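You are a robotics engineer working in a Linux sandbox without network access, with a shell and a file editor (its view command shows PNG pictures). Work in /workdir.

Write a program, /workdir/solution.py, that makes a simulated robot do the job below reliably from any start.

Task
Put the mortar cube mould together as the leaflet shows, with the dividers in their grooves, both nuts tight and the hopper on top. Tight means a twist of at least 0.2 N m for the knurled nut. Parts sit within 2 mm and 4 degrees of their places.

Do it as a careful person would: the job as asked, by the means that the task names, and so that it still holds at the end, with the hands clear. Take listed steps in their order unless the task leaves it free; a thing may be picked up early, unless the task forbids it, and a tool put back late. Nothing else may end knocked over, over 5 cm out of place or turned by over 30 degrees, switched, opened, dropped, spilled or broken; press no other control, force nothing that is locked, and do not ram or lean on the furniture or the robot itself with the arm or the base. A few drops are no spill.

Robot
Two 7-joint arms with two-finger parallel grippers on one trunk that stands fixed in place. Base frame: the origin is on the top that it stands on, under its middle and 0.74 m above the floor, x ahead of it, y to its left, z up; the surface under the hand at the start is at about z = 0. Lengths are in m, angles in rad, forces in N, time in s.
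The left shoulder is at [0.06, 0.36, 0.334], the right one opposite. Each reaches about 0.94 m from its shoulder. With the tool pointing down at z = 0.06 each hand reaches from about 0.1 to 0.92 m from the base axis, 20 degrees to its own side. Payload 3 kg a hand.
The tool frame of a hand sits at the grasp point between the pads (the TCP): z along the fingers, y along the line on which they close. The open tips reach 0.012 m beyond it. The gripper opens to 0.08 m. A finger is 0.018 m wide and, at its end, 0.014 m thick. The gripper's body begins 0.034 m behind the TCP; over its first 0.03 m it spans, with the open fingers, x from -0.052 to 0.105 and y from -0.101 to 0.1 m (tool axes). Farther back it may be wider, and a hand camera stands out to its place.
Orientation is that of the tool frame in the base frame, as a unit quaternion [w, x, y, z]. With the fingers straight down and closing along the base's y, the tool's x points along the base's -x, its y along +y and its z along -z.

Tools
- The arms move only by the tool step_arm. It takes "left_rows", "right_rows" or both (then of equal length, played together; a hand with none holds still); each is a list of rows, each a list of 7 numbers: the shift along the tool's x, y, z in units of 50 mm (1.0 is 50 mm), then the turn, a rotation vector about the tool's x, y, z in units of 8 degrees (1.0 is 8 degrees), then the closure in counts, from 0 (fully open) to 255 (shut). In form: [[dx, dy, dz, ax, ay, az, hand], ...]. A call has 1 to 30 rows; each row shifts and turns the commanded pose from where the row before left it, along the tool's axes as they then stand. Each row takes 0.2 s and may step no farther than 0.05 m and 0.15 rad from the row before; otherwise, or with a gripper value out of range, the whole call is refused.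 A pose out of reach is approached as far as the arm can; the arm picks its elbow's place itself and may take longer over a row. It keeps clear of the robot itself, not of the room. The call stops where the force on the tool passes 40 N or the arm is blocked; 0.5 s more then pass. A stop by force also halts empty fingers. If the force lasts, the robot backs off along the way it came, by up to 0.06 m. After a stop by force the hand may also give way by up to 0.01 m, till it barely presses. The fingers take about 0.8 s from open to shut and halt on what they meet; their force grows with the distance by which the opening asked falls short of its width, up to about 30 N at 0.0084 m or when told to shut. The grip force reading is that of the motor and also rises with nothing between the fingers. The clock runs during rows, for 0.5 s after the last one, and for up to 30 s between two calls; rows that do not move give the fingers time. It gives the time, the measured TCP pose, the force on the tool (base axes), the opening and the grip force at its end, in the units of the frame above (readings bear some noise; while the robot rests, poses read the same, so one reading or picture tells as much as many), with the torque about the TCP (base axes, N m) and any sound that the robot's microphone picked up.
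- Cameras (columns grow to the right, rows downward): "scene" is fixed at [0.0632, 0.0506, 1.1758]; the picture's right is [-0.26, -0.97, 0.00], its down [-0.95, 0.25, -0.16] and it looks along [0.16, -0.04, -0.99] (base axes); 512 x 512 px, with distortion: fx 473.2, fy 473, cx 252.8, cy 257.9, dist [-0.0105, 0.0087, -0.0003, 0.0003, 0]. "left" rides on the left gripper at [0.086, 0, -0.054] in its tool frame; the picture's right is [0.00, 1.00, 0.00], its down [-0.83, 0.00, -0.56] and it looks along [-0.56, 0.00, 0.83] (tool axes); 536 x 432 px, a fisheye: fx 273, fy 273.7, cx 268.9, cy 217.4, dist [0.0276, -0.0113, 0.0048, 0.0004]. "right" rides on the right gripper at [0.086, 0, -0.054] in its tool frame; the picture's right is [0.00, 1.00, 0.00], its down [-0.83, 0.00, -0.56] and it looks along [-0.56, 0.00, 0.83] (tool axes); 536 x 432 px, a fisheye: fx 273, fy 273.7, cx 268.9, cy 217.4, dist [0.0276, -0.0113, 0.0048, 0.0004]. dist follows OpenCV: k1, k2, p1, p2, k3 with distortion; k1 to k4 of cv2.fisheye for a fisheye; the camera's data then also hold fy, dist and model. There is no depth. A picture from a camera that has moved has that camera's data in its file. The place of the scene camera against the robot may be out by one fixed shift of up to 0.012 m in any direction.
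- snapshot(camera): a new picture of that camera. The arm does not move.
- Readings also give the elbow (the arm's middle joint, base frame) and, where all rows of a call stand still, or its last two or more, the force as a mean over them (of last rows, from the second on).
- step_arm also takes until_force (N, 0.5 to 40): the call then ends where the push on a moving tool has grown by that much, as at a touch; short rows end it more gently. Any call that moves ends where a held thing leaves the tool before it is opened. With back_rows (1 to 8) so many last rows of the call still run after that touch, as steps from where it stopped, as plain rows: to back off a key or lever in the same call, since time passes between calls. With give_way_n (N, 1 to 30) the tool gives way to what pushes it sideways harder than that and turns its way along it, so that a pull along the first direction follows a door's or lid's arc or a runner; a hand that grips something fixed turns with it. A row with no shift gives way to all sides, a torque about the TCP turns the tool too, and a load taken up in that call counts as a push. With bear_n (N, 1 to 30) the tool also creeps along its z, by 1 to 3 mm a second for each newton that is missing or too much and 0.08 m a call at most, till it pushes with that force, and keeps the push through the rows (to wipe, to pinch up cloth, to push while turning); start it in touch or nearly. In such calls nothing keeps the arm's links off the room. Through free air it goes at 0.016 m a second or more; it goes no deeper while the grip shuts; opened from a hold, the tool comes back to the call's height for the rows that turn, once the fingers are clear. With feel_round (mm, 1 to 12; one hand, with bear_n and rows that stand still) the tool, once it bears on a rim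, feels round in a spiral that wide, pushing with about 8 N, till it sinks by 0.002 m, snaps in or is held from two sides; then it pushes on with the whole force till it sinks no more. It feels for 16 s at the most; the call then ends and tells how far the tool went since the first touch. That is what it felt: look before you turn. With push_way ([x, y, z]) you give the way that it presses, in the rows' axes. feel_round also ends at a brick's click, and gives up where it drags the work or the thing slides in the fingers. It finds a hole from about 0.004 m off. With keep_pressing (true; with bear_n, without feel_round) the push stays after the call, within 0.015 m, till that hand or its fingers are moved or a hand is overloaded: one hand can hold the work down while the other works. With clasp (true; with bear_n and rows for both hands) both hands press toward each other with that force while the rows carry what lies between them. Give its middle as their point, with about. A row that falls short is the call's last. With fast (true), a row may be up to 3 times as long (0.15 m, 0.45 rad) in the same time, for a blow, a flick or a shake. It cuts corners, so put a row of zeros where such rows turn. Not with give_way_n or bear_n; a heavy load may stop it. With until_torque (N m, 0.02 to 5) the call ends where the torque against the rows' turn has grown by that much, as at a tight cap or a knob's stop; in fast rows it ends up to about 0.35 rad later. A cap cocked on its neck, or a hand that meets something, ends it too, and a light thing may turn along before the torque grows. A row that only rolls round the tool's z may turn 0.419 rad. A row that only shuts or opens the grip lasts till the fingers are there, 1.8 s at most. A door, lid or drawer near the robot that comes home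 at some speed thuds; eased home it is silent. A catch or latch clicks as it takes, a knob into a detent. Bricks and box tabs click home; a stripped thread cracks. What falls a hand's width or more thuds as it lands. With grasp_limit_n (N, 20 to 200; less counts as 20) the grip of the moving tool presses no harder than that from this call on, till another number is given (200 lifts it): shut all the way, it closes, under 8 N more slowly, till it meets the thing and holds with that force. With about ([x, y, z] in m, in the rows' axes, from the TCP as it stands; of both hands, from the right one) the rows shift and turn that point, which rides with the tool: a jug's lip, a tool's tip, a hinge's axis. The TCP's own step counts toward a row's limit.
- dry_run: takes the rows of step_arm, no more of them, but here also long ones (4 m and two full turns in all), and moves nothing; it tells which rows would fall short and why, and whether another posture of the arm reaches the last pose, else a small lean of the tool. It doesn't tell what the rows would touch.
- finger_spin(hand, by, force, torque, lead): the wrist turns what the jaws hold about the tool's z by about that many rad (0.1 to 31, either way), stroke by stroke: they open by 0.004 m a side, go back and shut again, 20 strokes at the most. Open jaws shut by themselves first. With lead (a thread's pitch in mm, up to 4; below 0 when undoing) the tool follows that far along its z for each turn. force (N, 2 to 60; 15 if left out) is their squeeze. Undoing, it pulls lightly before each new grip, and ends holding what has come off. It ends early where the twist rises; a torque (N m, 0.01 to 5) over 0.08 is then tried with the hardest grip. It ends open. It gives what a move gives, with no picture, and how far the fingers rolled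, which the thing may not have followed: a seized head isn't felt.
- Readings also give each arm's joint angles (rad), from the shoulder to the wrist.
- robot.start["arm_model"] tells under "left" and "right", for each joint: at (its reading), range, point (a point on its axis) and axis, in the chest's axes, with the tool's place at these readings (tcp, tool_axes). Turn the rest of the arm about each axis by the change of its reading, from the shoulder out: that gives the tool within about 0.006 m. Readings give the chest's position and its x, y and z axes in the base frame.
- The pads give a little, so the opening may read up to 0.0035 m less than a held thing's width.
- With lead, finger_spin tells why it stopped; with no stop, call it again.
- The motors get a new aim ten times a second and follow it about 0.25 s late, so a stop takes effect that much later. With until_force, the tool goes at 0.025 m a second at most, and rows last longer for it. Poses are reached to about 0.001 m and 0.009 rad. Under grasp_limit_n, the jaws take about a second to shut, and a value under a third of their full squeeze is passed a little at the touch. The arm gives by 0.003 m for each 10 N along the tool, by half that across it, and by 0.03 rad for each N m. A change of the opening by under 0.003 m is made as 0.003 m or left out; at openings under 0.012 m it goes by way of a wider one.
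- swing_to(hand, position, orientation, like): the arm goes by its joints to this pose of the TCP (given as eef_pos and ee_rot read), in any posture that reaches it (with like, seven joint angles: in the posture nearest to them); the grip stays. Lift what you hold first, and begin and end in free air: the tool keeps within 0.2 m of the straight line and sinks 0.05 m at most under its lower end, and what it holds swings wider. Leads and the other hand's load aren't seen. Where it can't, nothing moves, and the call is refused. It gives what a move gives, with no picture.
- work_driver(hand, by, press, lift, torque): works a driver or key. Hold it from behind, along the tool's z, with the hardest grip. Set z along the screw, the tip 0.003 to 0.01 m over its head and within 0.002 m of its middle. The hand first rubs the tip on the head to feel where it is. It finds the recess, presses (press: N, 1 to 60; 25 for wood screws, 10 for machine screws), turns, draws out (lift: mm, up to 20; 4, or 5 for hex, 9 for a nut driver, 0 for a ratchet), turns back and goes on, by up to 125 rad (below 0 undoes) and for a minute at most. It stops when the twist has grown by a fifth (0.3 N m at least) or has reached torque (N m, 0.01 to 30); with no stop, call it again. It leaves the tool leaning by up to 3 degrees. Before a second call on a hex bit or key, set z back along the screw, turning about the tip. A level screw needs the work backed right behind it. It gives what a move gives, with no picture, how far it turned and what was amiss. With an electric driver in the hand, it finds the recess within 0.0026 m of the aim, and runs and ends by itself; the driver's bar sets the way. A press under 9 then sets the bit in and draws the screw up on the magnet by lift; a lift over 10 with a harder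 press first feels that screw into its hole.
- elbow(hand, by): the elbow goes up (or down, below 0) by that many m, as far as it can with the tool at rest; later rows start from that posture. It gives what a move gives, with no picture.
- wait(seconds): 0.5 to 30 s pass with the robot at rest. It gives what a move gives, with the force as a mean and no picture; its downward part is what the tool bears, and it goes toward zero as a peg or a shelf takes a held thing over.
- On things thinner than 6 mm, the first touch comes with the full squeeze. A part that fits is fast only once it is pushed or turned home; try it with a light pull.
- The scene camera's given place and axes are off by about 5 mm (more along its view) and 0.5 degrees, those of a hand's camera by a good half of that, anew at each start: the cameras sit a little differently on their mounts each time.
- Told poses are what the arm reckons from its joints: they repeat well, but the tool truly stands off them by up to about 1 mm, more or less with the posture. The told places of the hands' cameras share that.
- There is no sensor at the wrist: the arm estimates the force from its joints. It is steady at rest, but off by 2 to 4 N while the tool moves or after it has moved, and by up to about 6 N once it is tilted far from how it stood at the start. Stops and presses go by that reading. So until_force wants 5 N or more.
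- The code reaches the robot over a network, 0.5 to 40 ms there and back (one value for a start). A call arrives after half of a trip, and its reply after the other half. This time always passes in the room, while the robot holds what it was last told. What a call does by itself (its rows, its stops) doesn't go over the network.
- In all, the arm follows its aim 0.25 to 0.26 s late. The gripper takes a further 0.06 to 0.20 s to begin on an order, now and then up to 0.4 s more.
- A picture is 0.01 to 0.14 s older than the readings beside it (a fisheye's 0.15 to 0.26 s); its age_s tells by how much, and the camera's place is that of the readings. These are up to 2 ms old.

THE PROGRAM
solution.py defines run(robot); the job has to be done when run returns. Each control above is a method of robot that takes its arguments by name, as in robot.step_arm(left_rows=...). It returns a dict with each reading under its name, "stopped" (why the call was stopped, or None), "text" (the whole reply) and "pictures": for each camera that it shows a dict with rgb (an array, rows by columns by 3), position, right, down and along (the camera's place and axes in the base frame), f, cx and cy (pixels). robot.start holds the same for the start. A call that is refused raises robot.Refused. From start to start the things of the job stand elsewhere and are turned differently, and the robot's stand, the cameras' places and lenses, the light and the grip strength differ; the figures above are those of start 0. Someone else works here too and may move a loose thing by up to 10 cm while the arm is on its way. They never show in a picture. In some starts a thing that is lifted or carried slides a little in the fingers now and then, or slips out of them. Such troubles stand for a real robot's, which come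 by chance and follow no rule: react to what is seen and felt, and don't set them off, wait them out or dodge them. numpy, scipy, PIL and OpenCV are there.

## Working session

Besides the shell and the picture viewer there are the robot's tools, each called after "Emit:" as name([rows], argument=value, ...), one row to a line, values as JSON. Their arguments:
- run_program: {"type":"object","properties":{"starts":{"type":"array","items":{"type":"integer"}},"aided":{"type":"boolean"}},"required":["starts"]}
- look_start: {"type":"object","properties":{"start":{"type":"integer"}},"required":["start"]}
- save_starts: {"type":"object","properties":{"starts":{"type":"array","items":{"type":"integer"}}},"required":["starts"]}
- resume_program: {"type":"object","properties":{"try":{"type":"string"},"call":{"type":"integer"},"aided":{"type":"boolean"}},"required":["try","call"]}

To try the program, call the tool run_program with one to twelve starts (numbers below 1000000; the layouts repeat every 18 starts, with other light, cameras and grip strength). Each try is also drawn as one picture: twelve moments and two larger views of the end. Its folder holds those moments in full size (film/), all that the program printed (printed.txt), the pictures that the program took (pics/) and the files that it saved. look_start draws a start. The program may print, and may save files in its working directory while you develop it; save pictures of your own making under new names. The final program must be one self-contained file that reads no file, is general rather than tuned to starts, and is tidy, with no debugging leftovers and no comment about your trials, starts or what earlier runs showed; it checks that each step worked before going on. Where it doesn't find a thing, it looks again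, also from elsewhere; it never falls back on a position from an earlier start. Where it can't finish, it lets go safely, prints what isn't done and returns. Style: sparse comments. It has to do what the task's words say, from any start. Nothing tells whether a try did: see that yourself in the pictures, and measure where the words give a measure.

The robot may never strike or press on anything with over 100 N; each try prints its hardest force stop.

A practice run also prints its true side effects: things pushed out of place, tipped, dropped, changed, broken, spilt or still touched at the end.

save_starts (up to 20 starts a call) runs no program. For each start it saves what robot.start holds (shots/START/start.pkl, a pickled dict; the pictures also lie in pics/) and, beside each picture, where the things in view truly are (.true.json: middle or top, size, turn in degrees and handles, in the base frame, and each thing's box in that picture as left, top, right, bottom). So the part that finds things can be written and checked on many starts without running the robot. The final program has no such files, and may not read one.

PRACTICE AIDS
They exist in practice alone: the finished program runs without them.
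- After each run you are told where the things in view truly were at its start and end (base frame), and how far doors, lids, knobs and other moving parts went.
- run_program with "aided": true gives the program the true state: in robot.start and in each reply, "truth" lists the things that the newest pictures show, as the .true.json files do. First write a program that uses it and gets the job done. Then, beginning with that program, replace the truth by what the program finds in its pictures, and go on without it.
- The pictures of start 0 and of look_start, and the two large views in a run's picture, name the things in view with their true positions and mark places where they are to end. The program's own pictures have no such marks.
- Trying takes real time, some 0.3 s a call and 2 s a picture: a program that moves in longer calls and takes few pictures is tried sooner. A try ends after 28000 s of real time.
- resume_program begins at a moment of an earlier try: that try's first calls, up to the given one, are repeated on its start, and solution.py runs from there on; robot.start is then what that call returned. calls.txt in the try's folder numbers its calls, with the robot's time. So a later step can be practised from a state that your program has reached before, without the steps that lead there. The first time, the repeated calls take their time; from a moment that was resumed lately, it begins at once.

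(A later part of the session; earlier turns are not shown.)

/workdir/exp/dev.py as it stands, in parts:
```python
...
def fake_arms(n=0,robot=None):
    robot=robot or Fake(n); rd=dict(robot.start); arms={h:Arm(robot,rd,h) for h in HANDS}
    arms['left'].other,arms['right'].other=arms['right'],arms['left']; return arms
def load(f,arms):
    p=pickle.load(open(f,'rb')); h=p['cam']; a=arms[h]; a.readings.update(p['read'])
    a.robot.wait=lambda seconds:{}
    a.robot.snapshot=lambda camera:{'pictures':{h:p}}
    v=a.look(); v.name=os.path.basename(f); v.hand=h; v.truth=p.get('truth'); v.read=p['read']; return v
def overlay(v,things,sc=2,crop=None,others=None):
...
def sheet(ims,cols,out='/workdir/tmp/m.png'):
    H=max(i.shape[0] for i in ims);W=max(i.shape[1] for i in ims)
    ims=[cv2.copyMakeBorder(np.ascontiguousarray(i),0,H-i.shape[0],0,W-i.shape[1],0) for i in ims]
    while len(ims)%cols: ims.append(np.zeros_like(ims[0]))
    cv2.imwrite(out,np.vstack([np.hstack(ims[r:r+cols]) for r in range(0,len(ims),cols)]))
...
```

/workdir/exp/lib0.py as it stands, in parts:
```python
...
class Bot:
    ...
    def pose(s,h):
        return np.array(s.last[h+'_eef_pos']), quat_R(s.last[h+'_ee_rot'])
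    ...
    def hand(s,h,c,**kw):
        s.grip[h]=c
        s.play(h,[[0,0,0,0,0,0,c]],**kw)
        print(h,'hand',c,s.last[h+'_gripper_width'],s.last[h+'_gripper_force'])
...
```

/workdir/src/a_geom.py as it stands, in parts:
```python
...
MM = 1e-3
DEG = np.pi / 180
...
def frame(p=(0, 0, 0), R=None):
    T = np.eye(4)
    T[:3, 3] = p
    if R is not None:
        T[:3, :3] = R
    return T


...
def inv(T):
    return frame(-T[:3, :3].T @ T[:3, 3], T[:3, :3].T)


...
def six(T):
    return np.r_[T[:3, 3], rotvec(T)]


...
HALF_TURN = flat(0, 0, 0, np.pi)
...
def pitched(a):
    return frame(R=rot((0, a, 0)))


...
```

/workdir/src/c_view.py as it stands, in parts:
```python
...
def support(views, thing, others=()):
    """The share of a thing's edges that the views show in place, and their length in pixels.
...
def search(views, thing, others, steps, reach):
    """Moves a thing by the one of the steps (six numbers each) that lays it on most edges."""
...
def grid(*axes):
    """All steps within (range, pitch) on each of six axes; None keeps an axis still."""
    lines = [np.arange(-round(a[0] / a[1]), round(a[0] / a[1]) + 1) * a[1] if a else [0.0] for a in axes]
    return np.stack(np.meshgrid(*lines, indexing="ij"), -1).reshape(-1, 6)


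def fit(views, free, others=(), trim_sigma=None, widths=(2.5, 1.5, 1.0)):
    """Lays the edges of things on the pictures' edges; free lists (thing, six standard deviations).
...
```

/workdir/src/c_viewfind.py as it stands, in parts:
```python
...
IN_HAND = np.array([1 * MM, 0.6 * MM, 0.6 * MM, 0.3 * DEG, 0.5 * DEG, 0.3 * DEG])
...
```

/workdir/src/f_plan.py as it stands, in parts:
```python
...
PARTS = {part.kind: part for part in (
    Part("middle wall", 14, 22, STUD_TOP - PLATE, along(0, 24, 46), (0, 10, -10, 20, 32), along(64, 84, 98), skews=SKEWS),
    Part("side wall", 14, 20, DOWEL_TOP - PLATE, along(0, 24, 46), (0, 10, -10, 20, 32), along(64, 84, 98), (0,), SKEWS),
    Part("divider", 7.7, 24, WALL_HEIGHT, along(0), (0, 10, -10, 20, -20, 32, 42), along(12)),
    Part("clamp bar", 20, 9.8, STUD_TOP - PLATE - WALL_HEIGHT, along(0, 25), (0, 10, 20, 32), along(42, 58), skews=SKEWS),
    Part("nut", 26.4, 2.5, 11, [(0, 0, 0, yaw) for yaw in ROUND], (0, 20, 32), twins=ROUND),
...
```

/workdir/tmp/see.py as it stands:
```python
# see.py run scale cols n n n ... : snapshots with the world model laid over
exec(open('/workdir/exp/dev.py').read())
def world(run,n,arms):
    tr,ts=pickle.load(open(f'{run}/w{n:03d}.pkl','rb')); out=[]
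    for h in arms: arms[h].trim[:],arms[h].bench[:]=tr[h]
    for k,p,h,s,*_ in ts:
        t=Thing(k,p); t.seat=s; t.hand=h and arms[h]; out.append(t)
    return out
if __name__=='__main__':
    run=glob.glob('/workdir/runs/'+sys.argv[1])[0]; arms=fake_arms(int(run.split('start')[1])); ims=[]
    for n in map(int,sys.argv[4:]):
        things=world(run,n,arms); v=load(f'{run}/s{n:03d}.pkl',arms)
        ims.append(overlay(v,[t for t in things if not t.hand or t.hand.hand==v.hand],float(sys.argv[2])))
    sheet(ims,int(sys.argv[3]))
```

```bash
cd /workdir; sed 's/ \/ stops so far.*//; s/ | stops so far.*//; s/stops so far.*//' runs/016_start36/log.txt > tmp/l.txt; awk '/## seated nut/{f=1} f' tmp/l.txt | grep -v "^snap\| wait \|# sight" | cut -c1-130 | sed -n '40,80p'; ls runs/016_start36 | grep -v pkl; cat runs/016_start36/printed.txt | head
```

```text
# stroke 3.9 twist 0.02
# level 68.5 [0.75 338.69]
c560 735s step_arm l n=29  p=[346.8 -89.7 80.0] F=[0.2 -2.0 -0.5] Tz=0.03 w=0.0418
c561 737s step_arm l n=1  p=[347.1 -89.4 80.1] F=[0.4 -0.5 -0.7] Tz=0.06 w=0.0263
c562 743s step_arm l n=28 until_torque=0.8 p=[347.0 -88.7 79.2] F=[0.3 2.8 2.5] Tz=0.12 w=0.0263
c563 744s step_arm l n=3  p=[347.0 -88.7 79.2] F=[-0.7 1.7 2.8] Tz=0.17 w=0.0263
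c564 745s step_arm l n=1  p=[347.1 -88.6 79.1] F=[-0.3 -2.4 -0.2] Tz=0.16 w=0.0422
# stroke 3.9 twist 0.01
# level 67.7 [0.74 339.27]
c567 753s step_arm l n=29  p=[346.9 -89.4 78.1] F=[0.4 -2.8 -1.1] Tz=-0.05 w=0.0422
c568 755s step_arm l n=1  p=[347.2 -89.1 78.2] F=[1.7 -1.0 -1.7] Tz=-0.04 w=0.0266
c569 761s step_arm l n=28 until_torque=0.8 p=[346.8 -88.9 77.5] F=[3.1 2.9 -13.4] Tz=0.18 w=0.0266
c570 762s step_arm l n=3  p=[346.9 -88.9 77.5] F=[2.4 2.5 -12.4] Tz=0.28 w=0.0266
c571 764s step_arm l n=1  p=[347.0 -89.3 77.9] F=[3.2 -1.7 0.3] Tz=0.21 w=0.0414
# stroke 3.9 twist 0.07
# level 66.8 [0.73 339.71]
c574 771s step_arm l n=29  p=[346.6 -89.4 82.3] F=[0.1 -1.6 -0.8] Tz=-0.11 w=0.0414
c575 772s step_arm l n=1  p=[346.9 -89.1 82.4] F=[1.3 -0.4 -1.2] Tz=-0.07 w=0.0263
c576 778s step_arm l n=28 until_torque=0.8 p=[346.8 -89.3 81.7] F=[1.0 0.7 2.4] Tz=0.09 w=0.0263
c577 780s step_arm l n=3  p=[346.8 -89.3 81.7] F=[-0.6 3.0 5.0] Tz=0.01 w=0.0263
c578 781s step_arm l n=1  p=[346.8 -89.3 81.7] F=[-0.2 -1.8 1.5] Tz=0.01 w=0.0422
# stroke 3.9 twist 0.00
# level 66.7 [0.73 336.21]
c581 789s step_arm l n=29  p=[346.7 -89.7 82.1] F=[1.2 -1.5 0.8] Tz=0.12 w=0.0422
c582 790s step_arm l n=1  p=[347.0 -89.3 82.1] F=[1.6 -0.4 0.2] Tz=0.14 w=0.0263
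c583 796s step_arm l n=28 until_torque=0.8 p=[346.7 -89.0 81.4] F=[-0.1 3.7 -0.2] Tz=0.17 w=0.0263
c584 797s step_arm l n=3  p=[346.7 -89.0 81.4] F=[1.8 2.8 -0.7] Tz=0.11 w=0.0263
c585 798s step_arm l n=1  p=[346.7 -89.9 81.3] F=[1.9 -0.2 -2.4] Tz=0.14 w=0.0422
# stroke 3.9 twist -0.03
# level 66.3 [0.71 333.39]
c588 806s step_arm l n=29  p=[346.5 -89.9 80.7] F=[2.4 -1.0 -0.1] Tz=-0.03 w=0.0422
c589 807s step_arm l n=1  p=[346.8 -89.1 80.8] F=[2.7 0.6 -0.3] Tz=-0.01 w=0.0263
c590 814s step_arm l n=28 until_torque=0.8 p=[346.9 -89.4 80.0] F=[1.3 1.7 0.0] Tz=0.0 w=0.0259
c591 815s step_arm l n=3  p=[346.9 -89.4 80.0] F=[0.4 -1.3 -0.9] Tz=0.0 w=0.0255
c592 816s step_arm l n=1  p=[346.9 -89.4 79.9] F=[-0.1 -1.9 -1.2] Tz=0.06 w=0.0418
# stroke 3.9 twist -0.06
# level 65.7 [0.80 336.52]
c595 824s step_arm l n=29  p=[346.8 -89.5 79.6] F=[2.8 -2.0 0.6] Tz=0.12 w=0.0418
c596 825s step_arm l n=1  p=[347.0 -89.2 79.5] F=[2.5 1.9 0.9] Tz=0.14 w=0.0263
c597 834s step_arm l n=28 until_torque=0.8 p=[347.0 -89.7 78.3] F=[2.0 -0.2 -1.0] Tz=0.2 w=0.0263
c598 835s step_arm l n=3  p=[347.0 -89.8 78.4] F=[0.7 -0.1 -0.7] Tz=0.11 w=0.0259
calls.txt
film.png
log.txt
printed.txt
solution.py
```

```bash
cd /workdir; for s in 36 37 45 47 48 49; do echo $s; grep "^# stroke\|tighten" runs/016_start$s/log.txt | sed 's/# stroke //; s/ twist /:/; s/## c[0-9]* tighten/\n  END/' | tr '\n' ' ' | cut -c1-900; echo; done
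```

```text
36
3.9:-0.03 3.9:0.03 3.9:0.02 3.9:0.01 3.9:0.02 3.9:0.01 3.9:0.07 3.9:0.00 3.9:-0.03 3.9:-0.06 3.9:-0.03 3.9:0.06 3.9:0.04 3.9:0.04    END None cpu 3 3.9:0.03 3.9:0.10 3.9:0.02 3.9:0.04 3.9:0.02 3.9:0.03 3.9:-0.01 3.9:0.02 3.9:0.08 3.9:0.14 3.9:0.38 0.6:0.54    END None cpu 3 

37
3.9:-0.07 3.9:0.02 3.9:0.01 3.9:0.03 3.9:0.07 3.9:0.03 3.9:0.03 3.9:0.04 3.9:-0.03 3.9:0.45 0.6:0.36    END None cpu 3 3.9:0.03 3.9:-0.02 3.9:0.00 3.9:0.02 3.9:0.01 3.9:0.04 3.9:0.03 3.9:0.02 3.9:0.03 3.9:0.38    END Missing('the base is not where it was') cpu 3 

45
3.9:-0.06 3.9:0.04 3.9:0.01 3.9:0.02 3.9:0.02 3.9:-0.03 3.9:-0.02 3.9:-0.09 3.9:-0.13 3.9:0.02 3.9:0.24 0.6:0.17 3.9:-0.03 3.9:0.00 3.9:-0.02    END None cpu 4 3.9:0.04 3.9:0.03 3.9:0.03 3.9:0.02 3.9:0.04 3.9:0.02 3.9:0.03 3.9:0.02 3.9:0.00 3.9:0.04 3.9:0.00 3.9:0.06 3.9:0.06 3.9:0.09    END None cpu 4 

47
3.9:0.02 3.9:-0.01 3.9:0.00 3.9:0.02 3.9:0.01 3.9:0.01 3.9:-0.03 3.9:0.02 3.9:0.00 3.9:0.46 0.6:0.31    END None cpu 3 3.9:0.03 3.9:0.00 3.9:0.02 3.9:0.01 3.9:0.00 3.9:0.02 3.9:0.02 3.9:0.02 3.9:Missing('the nut is not on its stud')    END Missing('the nut is not on its stud') cpu 3 

48
3.9:0.02 3.9:0.03 3.9:0.02 3.9:0.03 3.9:0.02 3.9:0.02 3.9:0.02 3.9:0.02 3.9:-0.02 3.9:0.26 0.6:0.31    END None cpu 3 3.9:-0.04 3.9:0.00 3.9:0.02 3.9:0.04 3.9:0.02 3.9:0.00 3.9:-0.01 3.9:0.19 3.9:0.01 3.9:0.01 3.9:0.06 3.9:0.15 3.9:0.17    END None cpu 3 

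49
3.9:-0.08 3.9:0.01 3.9:0.07 3.9:0.03 3.9:0.01 3.9:0.03 3.9:0.00 3.9:0.02 3.9:0.01 3.9:0.01 3.9:0.38 0.6:0.17 3.9:0.63 0.6:0.43    END None cpu 3 3.9:0.01 3.9:0.03 3.9:0.02 3.9:0.10 3.9:-0.03 3.9:-0.15 3.9:-0.04 3.9:0.07 3.9:0.03 3.9:-0.04 3.9:0.09 3.9:0.37 0.6:0.25    END None cpu 3 
```

```bash
cd /workdir; awk '/## seated nut/{f=1} f' tmp/l.txt | grep -v "^snap\| wait \|# sight" | cut -c1-130 | sed -n '81,98p'; cat runs/016_start*/log.txt | grep " | " | sed 's/.* | //; s/stops so far.*//; s/[0-9.]\+/N/g' | sort | uniq -c | sort -rn | cut -c1-250 | head -20; head -3 runs/016_start36/calls.txt | cut -c1-200
```

```text
c599 836s step_arm l n=1  p=[346.9 -89.8 78.3] F=[-0.1 -0.6 -1.1] Tz=0.14 w=0.0418
# stroke 3.9 twist -0.03
# level 65.5 [0.69 336.94]
c602 844s step_arm l n=29  p=[346.7 -89.5 79.4] F=[1.4 -0.6 0.0] Tz=-0.03 w=0.0418
c603 845s step_arm l n=1  p=[346.9 -89.1 79.4] F=[1.6 0.5 -0.2] Tz=0.1 w=0.0263
c604 854s step_arm l n=28 until_torque=0.8 p=[347.1 -89.4 78.7] F=[-0.2 0.3 -0.3] Tz=0.05 w=0.0263
c605 855s step_arm l n=3  p=[347.1 -89.4 78.7] F=[1.0 0.7 -0.4] Tz=0.17 w=0.0259
c606 856s step_arm l n=1  p=[347.0 -89.4 78.6] F=[1.2 0.4 -0.3] Tz=0.11 w=0.0422
# stroke 3.9 twist 0.06
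# level 65.7 [0.66 337.25]
c609 863s step_arm l n=29  p=[346.3 -89.8 79.7] F=[0.9 -0.8 -1.6] Tz=0.07 w=0.0422
c610 865s step_arm l n=1  p=[346.7 -89.3 79.7] F=[2.7 1.1 -2.4] Tz=0.1 w=0.0263
c611 873s step_arm l n=28 until_torque=0.8 p=[346.9 -89.3 78.4] F=[0.3 0.3 1.2] Tz=0.09 w=0.0263
c612 874s step_arm l n=3  p=[346.9 -89.2 78.4] F=[1.0 0.3 -1.7] Tz=0.1 w=0.0259
c613 875s step_arm l n=1  p=[346.8 -89.3 78.4] F=[0.9 0.2 -1.6] Tz=0.06 w=0.0422
# stroke 3.9 twist 0.04
# level 65.8 [0.75 337.39]
c616 883s step_arm l n=29  p=[346.0 -89.7 79.8] F=[1.2 -0.8 0.0] Tz=0.0 w=0.0422
   1982 
     60 stopped in row N (left hand): touch
     47 stopped in row N (right hand): touch
      1 stopped in row N (right hand): the torque grew by the amount asked; the commanded pose is now the measured one
1 1.3 s step_arm
2 2.4 s step_arm
3 5.0 s swing_to
```

```bash
cd /workdir; cat exp/n3.py; ls runs/015_start21 | grep -v pkl; cat runs/015_start21/printed.txt | cut -c1-200 | tail -50
```

```text
def _truth(arm):
    r=arm.robot.snapshot(camera=arm.hand)
    return [(t['centre'],t.get('foot_top_z'),t['yaw']) for t in r.get('truth',[]) if 'nut' in t['name']]
_grip=Arm.grip
def _g(self,o):
    _grip(self,o)
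    if o==ROUND_NUT: _log('truth',_truth(self),'tool yaw %.1f'%(yaw_of(self.pose)/DEG))
Arm.grip=_g
def run(robot):
    job=Job(robot); _restore(job,'/workdir/runs/014_start21/c106.pkl')
    nut=Thing('nut',flat(.613,.275)); job.things.append(nut)
    def test():
        job.advance(); job.tighten(nut); arm=job.busy
        arm.move(raised(arm.aim,-.045)); 
        for sign,step,n in ((-1,.04,8),(-1,.3,3),(1,.04,12),(-1,.04,16),(-1,.3,2)):
            arm.grip(0)
            for k in range(n):
                arm.move(spun(arm.aim,sign*step)); _log('   truth',_truth(arm),'tool yaw %.1f'%(yaw_of(arm.pose)/DEG))
            arm.call('wait',seconds=2); arm.grip(ROUND_NUT)
        arm.move(raised(arm.aim,.045)); job.assemble()
    _guard(test)
calls.txt
film.png
log.txt
printed.txt
solution.py
```

```bash
cd /workdir; for s in 36 45 49; do sed 's/stops so far.*//' runs/016_start$s/log.txt > tmp/l.txt; n=$(grep -n "stops so far" runs/016_start$s/log.txt | head -1 | cut -d: -f1); echo "== $s $n"; sed -n "$((n-5)),$((n-1))p" tmp/l.txt | cut -c1-170;  sed -n "${n}p" runs/016_start$s/log.txt | cut -c1-600; sed -n "$((n+1)),$((n+8))p" tmp/l.txt | grep -v "wait\|snap" | cut -c1-170; done
```

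```text
== 36 160
snap s032 left
# feel side wall [-0.2 0.2 -0.1][0.0 -0.2 -0.1] 0.88
# sight [0.83 1919.26] [359.1 8.2 -0.1][0.1 0.1 83.0] seat off [0.0 0.0 0.0][0.0 0.0 0.0]
# part in seat frame [-0.2 1.0 15.6][0.1 -0.2 0.0]
c123 171s step_arm l n=4 until_force=7 p=[305.5 14.7 56.4] F=[1.0 -1.3 -4.8] Tz=0.17 w=0.0141
c124 173s step_arm l n=3 until_force=12 p=[305.6 15.1 47.6] F=[1.3 0.0 -3.3] Tz=0.22 w=0.0141 | stops so far: 1, the hardest at 40 N / stopped in row 3 (left hand): the force on the tool passed its limit at 40 N (the readings are from after the stop); the commanded pose is now the measured one
c125 174s step_arm l n=1  p=[305.7 14.8 47.6] F=[0.5 1.3 -1.7] Tz=0.25 w=0.0352 | 
c126 175s step_arm l n=2  p=[304.8 15.0 94.9] F=[1.4 -3.3 -2.3] Tz=0.04 w=0.0352 | 
# sight [0.78 2817.92] [358.9 8.1 -0.5][0.1 0.3 82.9] seat off [0.0 0.0 0.0][0.0 0.0 0.0]
## seated side wall  [-0.1 0.3 0.6] [-0.0 0.1 -0.0] [0.91 819.63]
## c128 plan side wall left 3.3 from [126 -230] grasp [64 0] pitch 32 skew 0 to [320.0 -480.0 0.0][0.0 0.0 90.0] cpu 4
c129 181s swing_to l n=0  p=[287.0 -50.1 111.4] F=[1.8 -0.5 -3.2] Tz=-0.01 w=0.0352 J=[0.81 0.21 0.24 2.45 -0.03 0.56 -0.37] dq=0.02 | 
== 45 990
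snap s167 right
# sight [0.83 4085.30] [370.5 -99.7 -0.0][0.2 0.3 -1.4] seat off [0.0 0.0 0.0][0.0 0.0 0.0]
# level 66.3 [0.78 354.57]
c671 864s step_arm r n=29  p=[469.1 -101.8 77.3] F=[0.9 -1.0 0.2] Tz=0.02 w=0.0417
c672 865s step_arm r n=1  p=[469.0 -102.0 77.2] F=[0.0 -1.9 0.3] Tz=0.02 w=0.0269
c673 868s step_arm r n=28 until_torque=0.8 p=[469.1 -101.8 77.8] F=[-3.5 0.2 3.0] Tz=-0.19 w=0.0261 | stops so far: 1, the hardest at 40 N / stopped in row 12 (right hand): the force on the tool passed its limit at 40 N (the readings are from after the stop); the commanded pose is now the measured one
c674 869s step_arm r n=2  p=[469.1 -101.8 77.8] F=[-2.4 -0.2 2.3] Tz=-0.14 w=0.0261 | 
c675 870s step_arm r n=1  p=[469.2 -101.7 76.9] F=[-1.8 0.3 0.3] Tz=-0.01 w=0.0421 | 
# stroke 3.9 twist -0.13
# sight [0.61 4187.64] [370.6 -99.6 0.6][-0.4 0.1 -1.8] seat off [0.0 0.0 0.0][0.0 0.0 0.0]
# level 66.5 [0.75 352.54]
c678 874s step_arm r n=13  p=[468.2 -103.3 80.9] F=[-1.4 -0.7 1.4] Tz=-0.13 w=0.0421 | 
== 49 158
snap s031 right
# feel side wall [-0.2 0.4 -0.3][0.0 -0.3 -0.2] 0.98
# sight [0.90 1698.13] [440.7 -184.9 0.5][0.0 -0.1 -177.8] seat off [0.0 0.0 0.0][0.0 0.0 0.0]
# part in seat frame [0.0 0.5 16.0][0.1 -0.0 0.1]
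c122 166s step_arm r n=4 until_force=7 p=[443.0 -238.4 57.1] F=[-0.1 -0.5 -2.9] Tz=0.13 w=0.014
c123 167s step_arm r n=3 until_force=12 p=[442.6 -238.5 48.4] F=[0.9 0.4 -2.9] Tz=0.06 w=0.014 | stops so far: 1, the hardest at 40 N / stopped in row 3 (right hand): the force on the tool passed its limit at 40 N (the readings are from after the stop); the commanded pose is now the measured one
c124 168s step_arm r n=1  p=[442.6 -238.5 48.4] F=[1.0 0.2 -0.9] Tz=0.06 w=0.035 | 
c125 169s step_arm r n=2  p=[442.8 -238.4 96.3] F=[-0.2 -0.1 -0.5] Tz=-0.11 w=0.035 | 
# sight [0.93 2601.55] [440.7 -185.0 0.3][0.0 -0.0 -177.8] seat off [0.0 0.0 0.0][0.0 0.0 0.0]
## seated side wall  [-0.1 -0.1 0.2] [-0.1 0.0 0.0] [0.98 659.87]
## c127 plan side wall right 1.9 from [238 -499] grasp [-24 0] pitch 20 skew 0 seat [0 -54] cpu 2
c128 177s swing_to r n=0  p=[243.0 -521.9 119.0] F=[2.1 1.2 -1.4] Tz=0.13 w=0.035 J=[-0.98 -0.28 0.20 3.00 0.36 0.75 0.27] dq=0.04 | 
```

```bash
cd /workdir; cat runs/016_start*/log.txt | sed 's/stops so far.*//' | grep "until_force=12\|until_force=7\|^## c.* plan" | awk '/plan/{k=$4} !/plan/{print k, $0}' | grep "force=12" | sed 's/step_arm//; s/until_force=12//; s/Tz=.*w=/w=/; s/stopped in row//' | sort -k1,1 -s | awk '{c[$1]++; if (c[$1]<=9) print}' | cut -c1-130
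```

```text
clamp c451 558s  r n=5  p=[346.9 -89.8 69.2] F=[-0.5 -0.9 -0.8] w=0.0196 | 
clamp c481 598s  r n=5  p=[396.8 102.6 70.4] F=[-1.3 -3.3 9.3] w=0.0196 | 
clamp c423 506s  l n=5  p=[356.1 -95.4 68.3] F=[-2.3 0.8 6.2] w=0.0198
clamp c455 544s  r n=5  p=[313.4 99.1 68.9] F=[-1.3 -0.9 7.9] w=0.0198
clamp c516 610s  l n=5  p=[273.2 -97.4 68.7] F=[-0.2 3.9 4.0] w=0.0199
clamp c544 636s  l n=5  p=[468.8 -128.2 69.9] F=[-1.4 0.8 5.2] w=0.0199
clamp c426 530s  l n=5  p=[439.3 21.8 68.8] F=[-0.8 0.7 4.0] w=0.0197
clamp c481 605s  r n=5  p=[415.1 -172.9 69.3] F=[-1.6 0.1 7.5] w=0.0197
clamp c423 522s  l n=5  p=[398.0 126.8 68.9] F=[0.5 0.3 -1.7] w=0.0197 |  5 (left hand): touch
divider c215 287s  l n=8  p=[322.5 -59.7 50.9] F=[0.8 -0.8 -0.2] w=0.0078 | 
divider c244 320s  l n=8  p=[328.6 -12.6 50.9] F=[2.3 -0.9 4.4] w=0.0078 | 
divider c274 356s  l n=8  p=[336.6 34.6 51.0] F=[0.9 1.2 6.9] w=0.0078 | 
divider c303 387s  l n=8  p=[341.0 82.4 50.9] F=[-0.2 -2.6 1.1] w=0.0078 | 
divider c332 419s  l n=8  p=[394.6 75.9 51.1] F=[1.3 -1.9 1.4] w=0.0078 | 
divider c360 450s  l n=8  p=[389.1 28.3 50.7] F=[-2.6 0.5 6.5] w=0.0078 | 
divider c389 481s  l n=8  p=[377.6 -67.4 51.1] F=[-1.2 3.7 7.8] w=0.0078 | 
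divider c419 519s  l n=8  p=[383.1 -19.7 50.9] F=[-0.8 0.8 0.5] w=0.0078 | 
divider c184 235s  l n=8  p=[323.1 -23.7 50.2] F=[-2.6 0.8 6.8] w=0.0076
hopper c766 1169s  l n=6  p=[407.6 3.9 73.7] F=[-1.1 -1.2 3.4] w=0.003 | 
hopper c759 1118s  l n=6  p=[438.9 227.2 91.2] F=[1.4 0.9 1.1] w=0.0029 |  4 (left hand): touch
hopper c764 1123s  l n=6  p=[438.6 227.6 91.5] F=[1.6 -0.3 -1.0] w=0.0029 |  4 (left hand): touch
hopper c769 1127s  l n=6  p=[438.3 227.8 91.7] F=[0.1 -0.5 0.4] w=0.0029 |  4 (left hand): touch
hopper c774 1132s  l n=6  p=[439.3 228.1 91.6] F=[2.1 1.5 -0.6] w=0.0029 |  4 (left hand): touch
hopper c779 1136s  l n=6  p=[437.7 228.7 91.7] F=[0.9 0.4 0.4] w=0.0029 |  4 (left hand): touch
hopper c784 1141s  l n=6  p=[438.8 228.3 91.8] F=[1.1 0.6 -0.6] w=0.0029 |  4 (left hand): touch
hopper c827 1191s  r n=6  p=[438.6 227.2 90.9] F=[0.0 0.3 -1.5] w=0.0029 |  5 (right hand): touch
hopper c832 1196s  r n=6  p=[438.4 226.8 91.7] F=[0.3 -0.3 -1.3] w=0.0029 |  5 (right hand): touch
middle c92 138s  r n=13  p=[355.5 -16.9 48.7] F=[-0.8 -1.6 -1.2] w=0.0141 |  13 (right hand): touch
middle c92 129s  l n=13  p=[352.1 -42.2 50.2] F=[-1.7 -0.2 4.0] w=0.0139
middle c93 140s  r n=13  p=[302.2 294.9 51.5] F=[0.0 0.4 3.3] w=0.014
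middle c88 122s  r n=12  p=[319.2 46.4 48.5] F=[0.4 0.2 0.1] w=0.0141 |  12 (right hand): touch
middle c90 123s  l n=13  p=[375.1 -58.2 48.8] F=[-2.1 2.5 5.5] w=0.0139
middle c88 126s  l n=13  p=[395.1 -100.0 50.3] F=[0.3 0.8 -3.6] w=0.014 |  13 (left hand): touch
middle c89 127s  l n=13  p=[427.5 -76.9 48.7] F=[-0.7 0.1 4.8] w=0.014
middle c87 130s  r n=13  p=[391.2 224.4 48.9] F=[-0.1 -0.2 1.4] w=0.0139
middle c90 128s  l n=13  p=[440.1 -185.3 49.0] F=[1.5 1.3 3.0] w=0.0136
nut c513 632s  l n=1  p=[346.8 -89.1 85.7] F=[-0.9 3.4 5.9] w=0.0263 | 
nut c646 926s  l n=1  p=[371.4 105.2 85.7] F=[0.3 -0.2 2.1] w=0.0255 | 
nut c484 577s  r n=1  p=[337.9 101.5 86.2] F=[-4.0 -3.0 9.6] w=0.0256
nut c602 806s  l n=1  p=[357.3 -94.2 85.5] F=[-0.4 -1.2 0.0] w=0.0262 |  1 (left hand): touch
nut c603 717s  r n=1  p=[468.8 -101.3 85.6] F=[-0.8 1.0 1.4] w=0.0261 |  1 (right hand): touch
nut c745 1003s  r n=1  p=[273.0 -95.8 86.4] F=[-0.3 0.4 2.1] w=0.0261 | 
nut c513 641s  l n=1  p=[415.2 -173.7 85.8] F=[-0.9 6.6 8.4] w=0.0258
nut c630 863s  l n=1  p=[434.6 21.5 86.0] F=[-1.8 -1.1 0.9] w=0.026 | 
nut c514 629s  l n=1  p=[398.3 127.2 85.8] F=[0.0 0.8 1.1] w=0.0263 |  1 (left hand): touch
side c124 173s  l n=3  p=[305.6 15.1 47.6] F=[1.3 0.0 -3.3] w=0.0141 | 
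side c183 247s  r n=3  p=[412.5 2.1 47.5] F=[-1.1 -2.0 -3.0] w=0.0141 | 
side c121 160s  l n=3  p=[399.8 32.4 47.0] F=[-2.3 -4.4 1.7] w=0.0141
side c154 196s  l n=3  p=[290.1 44.1 49.6] F=[-0.4 -2.4 -1.9] w=0.0141 |  3 (left hand): touch
side c126 180s  l n=3  p=[329.1 341.1 48.6] F=[0.5 -1.4 -3.8] w=0.014 |  3 (left hand): touch
side c157 216s  l n=3  p=[274.5 248.1 49.4] F=[0.9 -0.8 -4.1] w=0.014 |  3 (left hand): touch
side c122 166s  l n=3  p=[381.5 81.2 47.6] F=[0.2 0.3 0.1] w=0.0141 |  3 (left hand): touch
side c125 166s  r n=3  p=[423.9 -35.2 48.1] F=[-4.0 -2.1 5.4] w=0.0139
side c120 161s  r n=3  p=[371.7 -45.7 46.6] F=[1.3 -0.5 2.6] w=0.014
```

```bash
cd /workdir; cat > tmp/cor.py <<'E'
import glob,re,numpy as np
np.set_printoptions(suppress=True,precision=2,linewidth=200)
R=[];N=[]
for f in glob.glob('runs/016*/log.txt'):
    cur=[];k=None
    for l in open(f):
        if ' plan ' in l and l.startswith('##'): cur=[];k=l.split()[3]
        if l.startswith('# part in seat') and '[' in l: cur.append([float(x) for x in re.findall(r'-?\d+\.\d',l)])
        if l.startswith('## seated'):
            R.append(cur[1][:2]+cur[2][:2]); N.append((k,len(cur)-2))
            if len(cur)>3: print(f[9:16],k,[c[:2]+c[5:] for c in cur[2:]])
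R=np.array(R); print(R.std(0),np.corrcoef(R.T)[[0,1],[2,3]])
import collections; print(sorted(collections.Counter(N).items()))
E
python tmp/cor.py; grep -h "TROUBLE" runs/016_start4[0357]/log.txt | cut -c1-120 | uniq -c -f3 | head -50
```

```text
start45 divider [[-0.6, -0.0, -0.1], [-0.9, 1.1, -0.2], [0.1, 0.3, -0.0]]
start45 divider [[-0.3, 0.2, -0.1], [-0.8, 0.1, -0.1]]
start37 middle [[0.2, -0.1, 0.2], [-0.6, -0.6, -0.3]]
start37 nut [[-0.1, 0.3, 0.3], [-0.1, 0.4, -0.1]]
start49 clamp [[-0.7, -0.4, 0.2], [0.5, 0.2, -0.1]]
start49 nut [[-0.2, 0.1, -0.2], [-1.0, 0.2, 0.4], [0.0, 0.5, -0.2]]
start48 nut [[0.6, 0.3, 0.1], [-0.4, -0.1, 0.0]]
start40 divider [[0.3, -0.3, 0.0], [-0.0, -0.6, -0.0]]
[0.39 0.4  0.36 0.36] [0.39 0.53]
[(('clamp', 1), 13), (('clamp', 2), 1), (('divider', 1), 56), (('divider', 2), 2), (('divider', 3), 1), (('hopper', 1), 1), (('middle', 1), 9), (('middle', 2), 1), (('nut', 1), 10), (('nut', 2), 2), (('nut', 3), 1), (('side', 1), 18)]
      1 ## c244 TROUBLE Slid('the divider has slid in the fingers')
      8 ## c260 TROUBLE Trouble('no way to move the divider')
      1 ## c138 TROUBLE Missing('the side wall is not where it was')
      1 ## c169 TROUBLE Missing('the side wall slipped out of the fingers')
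      1     _save(); _log(f'## c{_calls[0]} TROUBLE',repr(e)); return _recover(job,e)
      1 ## c331 TROUBLE Trouble('the divider does not go in')
      1 ## c441 TROUBLE Slid('the divider has slid in the fingers')
      1 ## c558 TROUBLE Missing('the nut is not where it was')
      8 ## c864 TROUBLE Missing('the hopper is not where it was')
      1 ## c202 TROUBLE Slid('the divider has slid in the fingers')
      1 ## c436 TROUBLE Missing('the clamp bar is not where it was')
      1 ## c618 TROUBLE Blocked('the left arm refused: it found no way there; nothing moved')
      1 ## c700 TROUBLE Missing('the nut is not on its stud')
      7 ## c717 TROUBLE Trouble('no way to move the nut')
```

```bash
cd /workdir; sed 's/stops so far.*//' runs/016_start45/log.txt > tmp/l.txt; n=$(grep -n "c331 TROUBLE" tmp/l.txt | cut -d: -f1); sed -n "$((n-75)),$((n+3))p" tmp/l.txt | grep "^#\|force=7\|^snap" | grep -v "^# sight" | cut -c1-140 | tail -36; n=$(grep -n "c864 TROUBLE" tmp/l.txt | cut -d: -f1); sed -n "$((n-14)),$((n+1))p" tmp/l.txt | grep "^#\|^snap" | cut -c1-140
```

```text
snap s077 left
# confirm divider  [300.4 -284.8 6.0][0.0 0.0 -11.7] [0.92 352.21]
snap s078 left
# feel divider [1.4 0.1 -0.5][0.1 0.5 -0.0] 0.60
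snap s079 left
# feel divider [1.3 0.1 -0.6][0.1 0.3 -0.0] 0.58
# part in seat frame [2.3 0.7 75.4][0.1 -0.6 -0.1]
snap s080 left
# feel divider [1.3 -0.1 -0.4][0.1 0.3 -0.1] 0.56
# part in seat frame [0.1 0.2 50.1][-0.1 -0.0 -0.1]
snap s081 left
# feel divider [1.3 0.1 -0.4][0.2 0.3 -0.1] 0.56
# part in seat frame [-0.1 0.1 42.8][0.1 -0.2 -0.1]
c310 383s step_arm l n=4 until_force=7 p=[394.1 -129.2 90.7] F=[-1.0 0.7 1.6] Tz=-0.01 w=0.0078 | stopped in row 4 (left hand): touch
snap s082 left
# feel divider [1.4 0.0 -0.3][0.2 0.2 -0.1] 0.56
# part in seat frame [0.8 0.1 43.1][0.1 0.0 -0.2]
c314 386s step_arm l n=4 until_force=7 p=[394.0 -128.5 90.3] F=[0.4 1.3 -0.1] Tz=-0.11 w=0.0078 | stopped in row 4 (left hand): touch
snap s083 left
# feel divider [1.3 0.4 -0.3][0.3 0.1 -0.1] 0.54
# part in seat frame [-0.8 0.9 43.1][0.1 0.0 0.5]
c318 390s step_arm l n=4 until_force=7 p=[393.4 -129.8 90.7] F=[0.1 1.3 0.6] Tz=-0.13 w=0.0078 | stopped in row 4 (left hand): touch
snap s084 left
# feel divider [1.1 0.0 -0.4][0.3 0.1 -0.2] 0.55
# part in seat frame [-0.2 0.2 42.8][-0.0 0.3 -0.2]
c322 393s step_arm l n=4 until_force=7 p=[394.1 -128.8 90.4] F=[-0.2 2.0 0.3] Tz=0.04 w=0.0078 | stopped in row 4 (left hand): touch
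snap s085 left
# feel divider [1.0 0.0 -0.4][0.3 -0.0 -0.2] 0.55
# part in seat frame [0.3 0.0 42.9][-0.1 -0.4 -0.1]
c326 396s step_arm l n=4 until_force=7 p=[394.0 -128.9 90.8] F=[0.4 1.2 0.9] Tz=-0.01 w=0.0078 | stopped in row 4 (left hand): touch
snap s086 left
# feel divider [1.1 0.2 -0.3][0.3 -0.1 -0.2] 0.55
# part in seat frame [0.5 0.4 42.8][-0.3 0.2 0.5]
c330 400s step_arm l n=4 until_force=7 p=[394.0 -128.6 90.4] F=[-0.8 2.0 1.3] Tz=-0.06 w=0.0078 | stopped in row 4 (left hand): touch
## c331 TROUBLE Trouble('the divider does not go in')
## c332 plan divider left 0.3 from [1 0] grasp [-1 0] pitch 0 skew 0 to [440.0 120.0 0.0][0.0 0.0 90.0] cpu 0
## c853 plan hopper left 0.2 from [419 -340] grasp [0 48] pitch 0 skew 0 seat [0 0] cpu 0
snap s197 left
# confirm hopper  [418.2 -339.7 -0.0][0.0 -0.0 88.2] [0.73 2463.21]
snap s198 left
# confirm hopper Missing('the hopper is not where it was') [418.2 -339.7 -0.0][0.0 -0.0 88.2] [0.45 2633.75]
## c864 TROUBLE Missing('the hopper is not where it was')
```

```bash
cd /workdir; export OMP_NUM_THREADS=1; cat > tmp/v2.py <<'E'
import sys; __name__='x'
exec(open('/workdir/tmp/see.py').read())
run='/workdir/runs/016_start45'; arms=fake_arms(45); ims=[]
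for n,sc,crop in ((82,4,(170,190,370,390)),(198,1.8,None)):
    things=world(run,n,arms); v=load(f'{run}/s{n:03d}.pkl',arms)
    ims.append(overlay(v,[t for t in things if not t.hand or t.hand.hand==v.hand],sc,crop))
sheet(ims,2)
E
python tmp/v2.py
```

```text
(no output)
```

View /workdir/tmp/m.png

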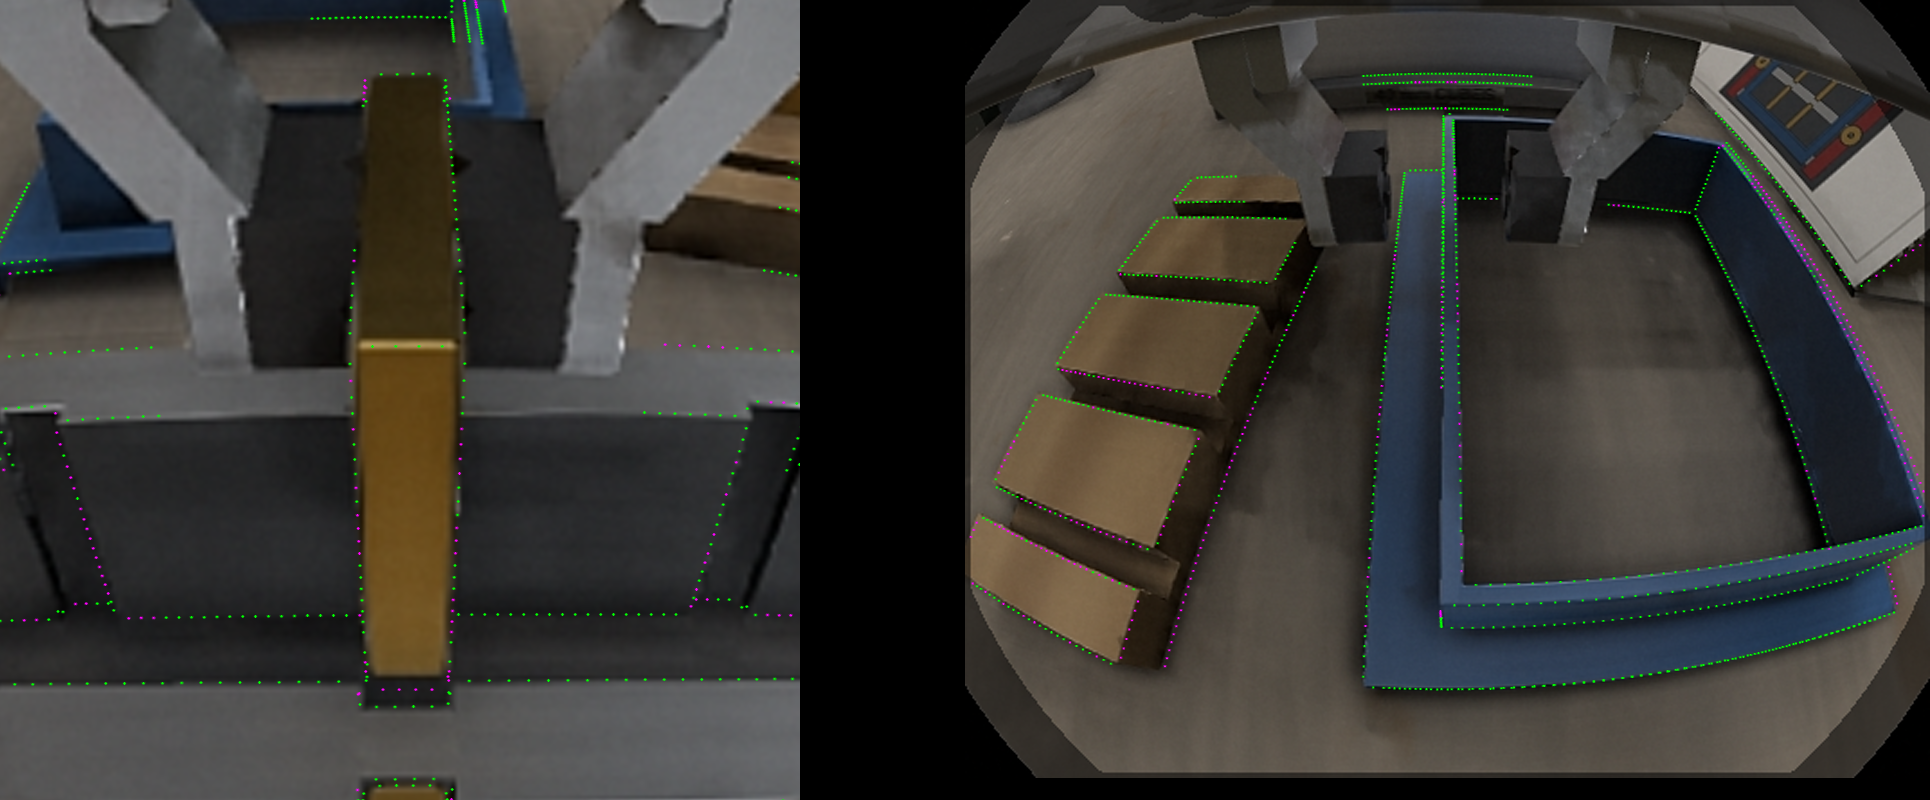

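```bash
cd /workdir; export OMP_NUM_THREADS=1; cat > tmp/st.py <<'E'
import glob,re,sys,numpy as np,collections
D=collections.defaultdict(list)
for f in glob.glob('runs/%s*/log.txt'%sys.argv[1]):
    for l in open(f):
        if l.startswith('# confirm'):
            D['confirm '+l.split()[2]+(' MISSING' if 'Missing' in l else '')].append(float(l.split('[')[-1].split()[0]))
        if l.startswith('# feel'): D['feel '+l.split()[2]].append(float(l.split()[-1]))
        if l.startswith('# sight'): D['sight'].append(float(l.split('[')[1].split()[0]))
        if l.startswith('## seated'):
            D['seated '+l.split()[2]].append(float(l.split('[')[-1].split()[0]))
            v=np.abs([float(x) for x in re.findall(r'-?\d+\.\d+',l)]); D['seat mm'].append(v[:3].max()); D['seat deg'].append(v[3:6].max())
for k in sorted(D): print(k,len(D[k]),np.round(np.percentile(D[k],[0,3,10,50,90,100]),2), sorted(D[k]) if 'MISS' in k else '')
E
python tmp/st.py 016
cat > tmp/v3.py <<'E'
import sys; __name__='x'
exec(open('/workdir/tmp/see.py').read())
run='/workdir/runs/016_start45'; arms=fake_arms(45)
for n in (78,80,82):
  things=world(run,n,arms); v=load(f'{run}/s{n:03d}.pkl',arms); t=[t for t in things if t.hand][0]; g=PARTS['divider'].grasps[0].held
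  if (t.pose@g)[0,0]<0: g=HALF_TURN@g
  p0=inv(g); out=[]
  for sw in range(-8,9,2):
    for sl in (0,3,6):
        t.pose=frame((0,0,sl*MM))@pitched(sw*DEG)@p0
        search([v],t,things,grid((4*MM,.3*MM),None,(2*MM,.3*MM),None,(1*DEG,.4*DEG),None),26); fit([v],[(t,IN_HAND)],things)
        out.append((round(support([v],t,things)[0],2),tuple((six(t.pose@g)/(MM,MM,MM,DEG,DEG,DEG)).round(1).tolist())))
  print(n,*sorted(out)[::-1][:5],sep='\n  ')
E
python tmp/v3.py
```

```text
confirm base 13 [0.71 0.71 0.72 0.78 0.86 0.89] 
confirm clamp 51 [0.53 0.62 0.79 0.99 1.   1.  ] 
confirm clamp MISSING 1 [0.46 0.46 0.46 0.46 0.46 0.46] [0.46]
confirm divider 184 [0.47 0.61 0.67 0.89 0.97 1.  ] 
confirm hopper 79 [0.47 0.65 0.83 0.95 0.98 0.99] 
confirm hopper MISSING 9 [0.18 0.18 0.2  0.29 0.54 0.67] [0.18, 0.2, 0.24, 0.27, 0.29, 0.44, 0.45, 0.51, 0.67]
confirm middle 36 [0.58 0.6  0.74 0.9  1.   1.  ] 
confirm nut 40 [0.58 0.62 0.65 0.74 0.82 0.87] 
confirm nut MISSING 3 [0.09 0.09 0.09 0.1  0.2  0.22] [0.09, 0.1, 0.22]
confirm side 65 [0.47 0.64 0.81 0.94 1.   1.  ] 
confirm side MISSING 1 [0.16 0.16 0.16 0.16 0.16 0.16] [0.16]
feel clamp 63 [0.66 0.79 0.87 0.98 1.   1.  ] 
feel divider 258 [0.54 0.56 0.62 0.97 0.99 1.  ] 
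feel hopper 198 [0.73 0.8  0.85 0.93 0.99 1.  ] 
feel middle 43 [0.7  0.75 0.85 0.98 1.   1.  ] 
feel nut 56 [0.63 0.64 0.68 0.77 0.88 0.93] 
feel side 77 [0.8  0.81 0.86 0.96 1.   1.  ] 
seat deg 115 [0.   0.1  0.1  0.2  0.46 0.6 ] 
seat mm 115 [0.1  0.1  0.2  0.4  0.76 1.2 ] 
seated clamp 14 [0.75 0.79 0.87 0.92 0.98 1.  ] 
seated divider 59 [0.58 0.64 0.7  0.92 0.98 1.  ] 
seated hopper 1 [0.76 0.76 0.76 0.76 0.76 0.76] 
seated middle 10 [0.57 0.65 0.82 0.94 0.98 0.99] 
seated nut 13 [0.58 0.62 0.7  0.74 0.81 0.85] 
seated side 18 [0.79 0.85 0.92 0.97 1.   1.  ] 
sight 794 [0.19 0.57 0.64 0.81 0.92 1.  ] 
78
  (np.float64(0.99), (1.8, 0.1, -0.8, 0.1, 1.9, -0.1))
  (np.float64(0.64), (3.1, 0.1, 1.8, -0.0, 8.5, 0.1))
  (np.float64(0.64), (1.3, 0.1, 0.5, 0.1, 2.5, -0.0))
  (np.float64(0.61), (2.2, 0.1, 0.2, 0.1, -2.0, -0.0))
  (np.float64(0.61), (1.8, 0.1, 0.5, 0.1, -2.0, -0.0))
80
  (np.float64(1.0), (-1.1, -0.2, 1.0, -0.1, -1.0, 0.0))
  (np.float64(1.0), (-1.2, -0.2, 0.7, -0.1, 0.3, 0.0))
  (np.float64(1.0), (-1.9, -0.0, 1.5, -0.0, -1.1, 0.0))
  (np.float64(0.73), (1.0, -0.1, 2.3, -0.1, -8.0, 0.0))
  (np.float64(0.73), (0.5, -0.1, 2.9, -0.0, -8.0, 0.0))
82
  (np.float64(1.0), (-1.4, -0.1, 1.5, -0.1, -1.1, 0.0))
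  (np.float64(0.99), (-0.9, -0.1, 1.1, -0.1, -1.0, 0.0))
  (np.float64(0.99), (-1.1, -0.1, 0.8, -0.1, 0.0, 0.0))
  (np.float64(0.99), (-1.3, -0.1, 1.0, -0.0, 0.1, 0.0))
  (np.float64(0.78), (-1.6, 0.0, 0.3, 0.0, 2.4, -0.0))
```

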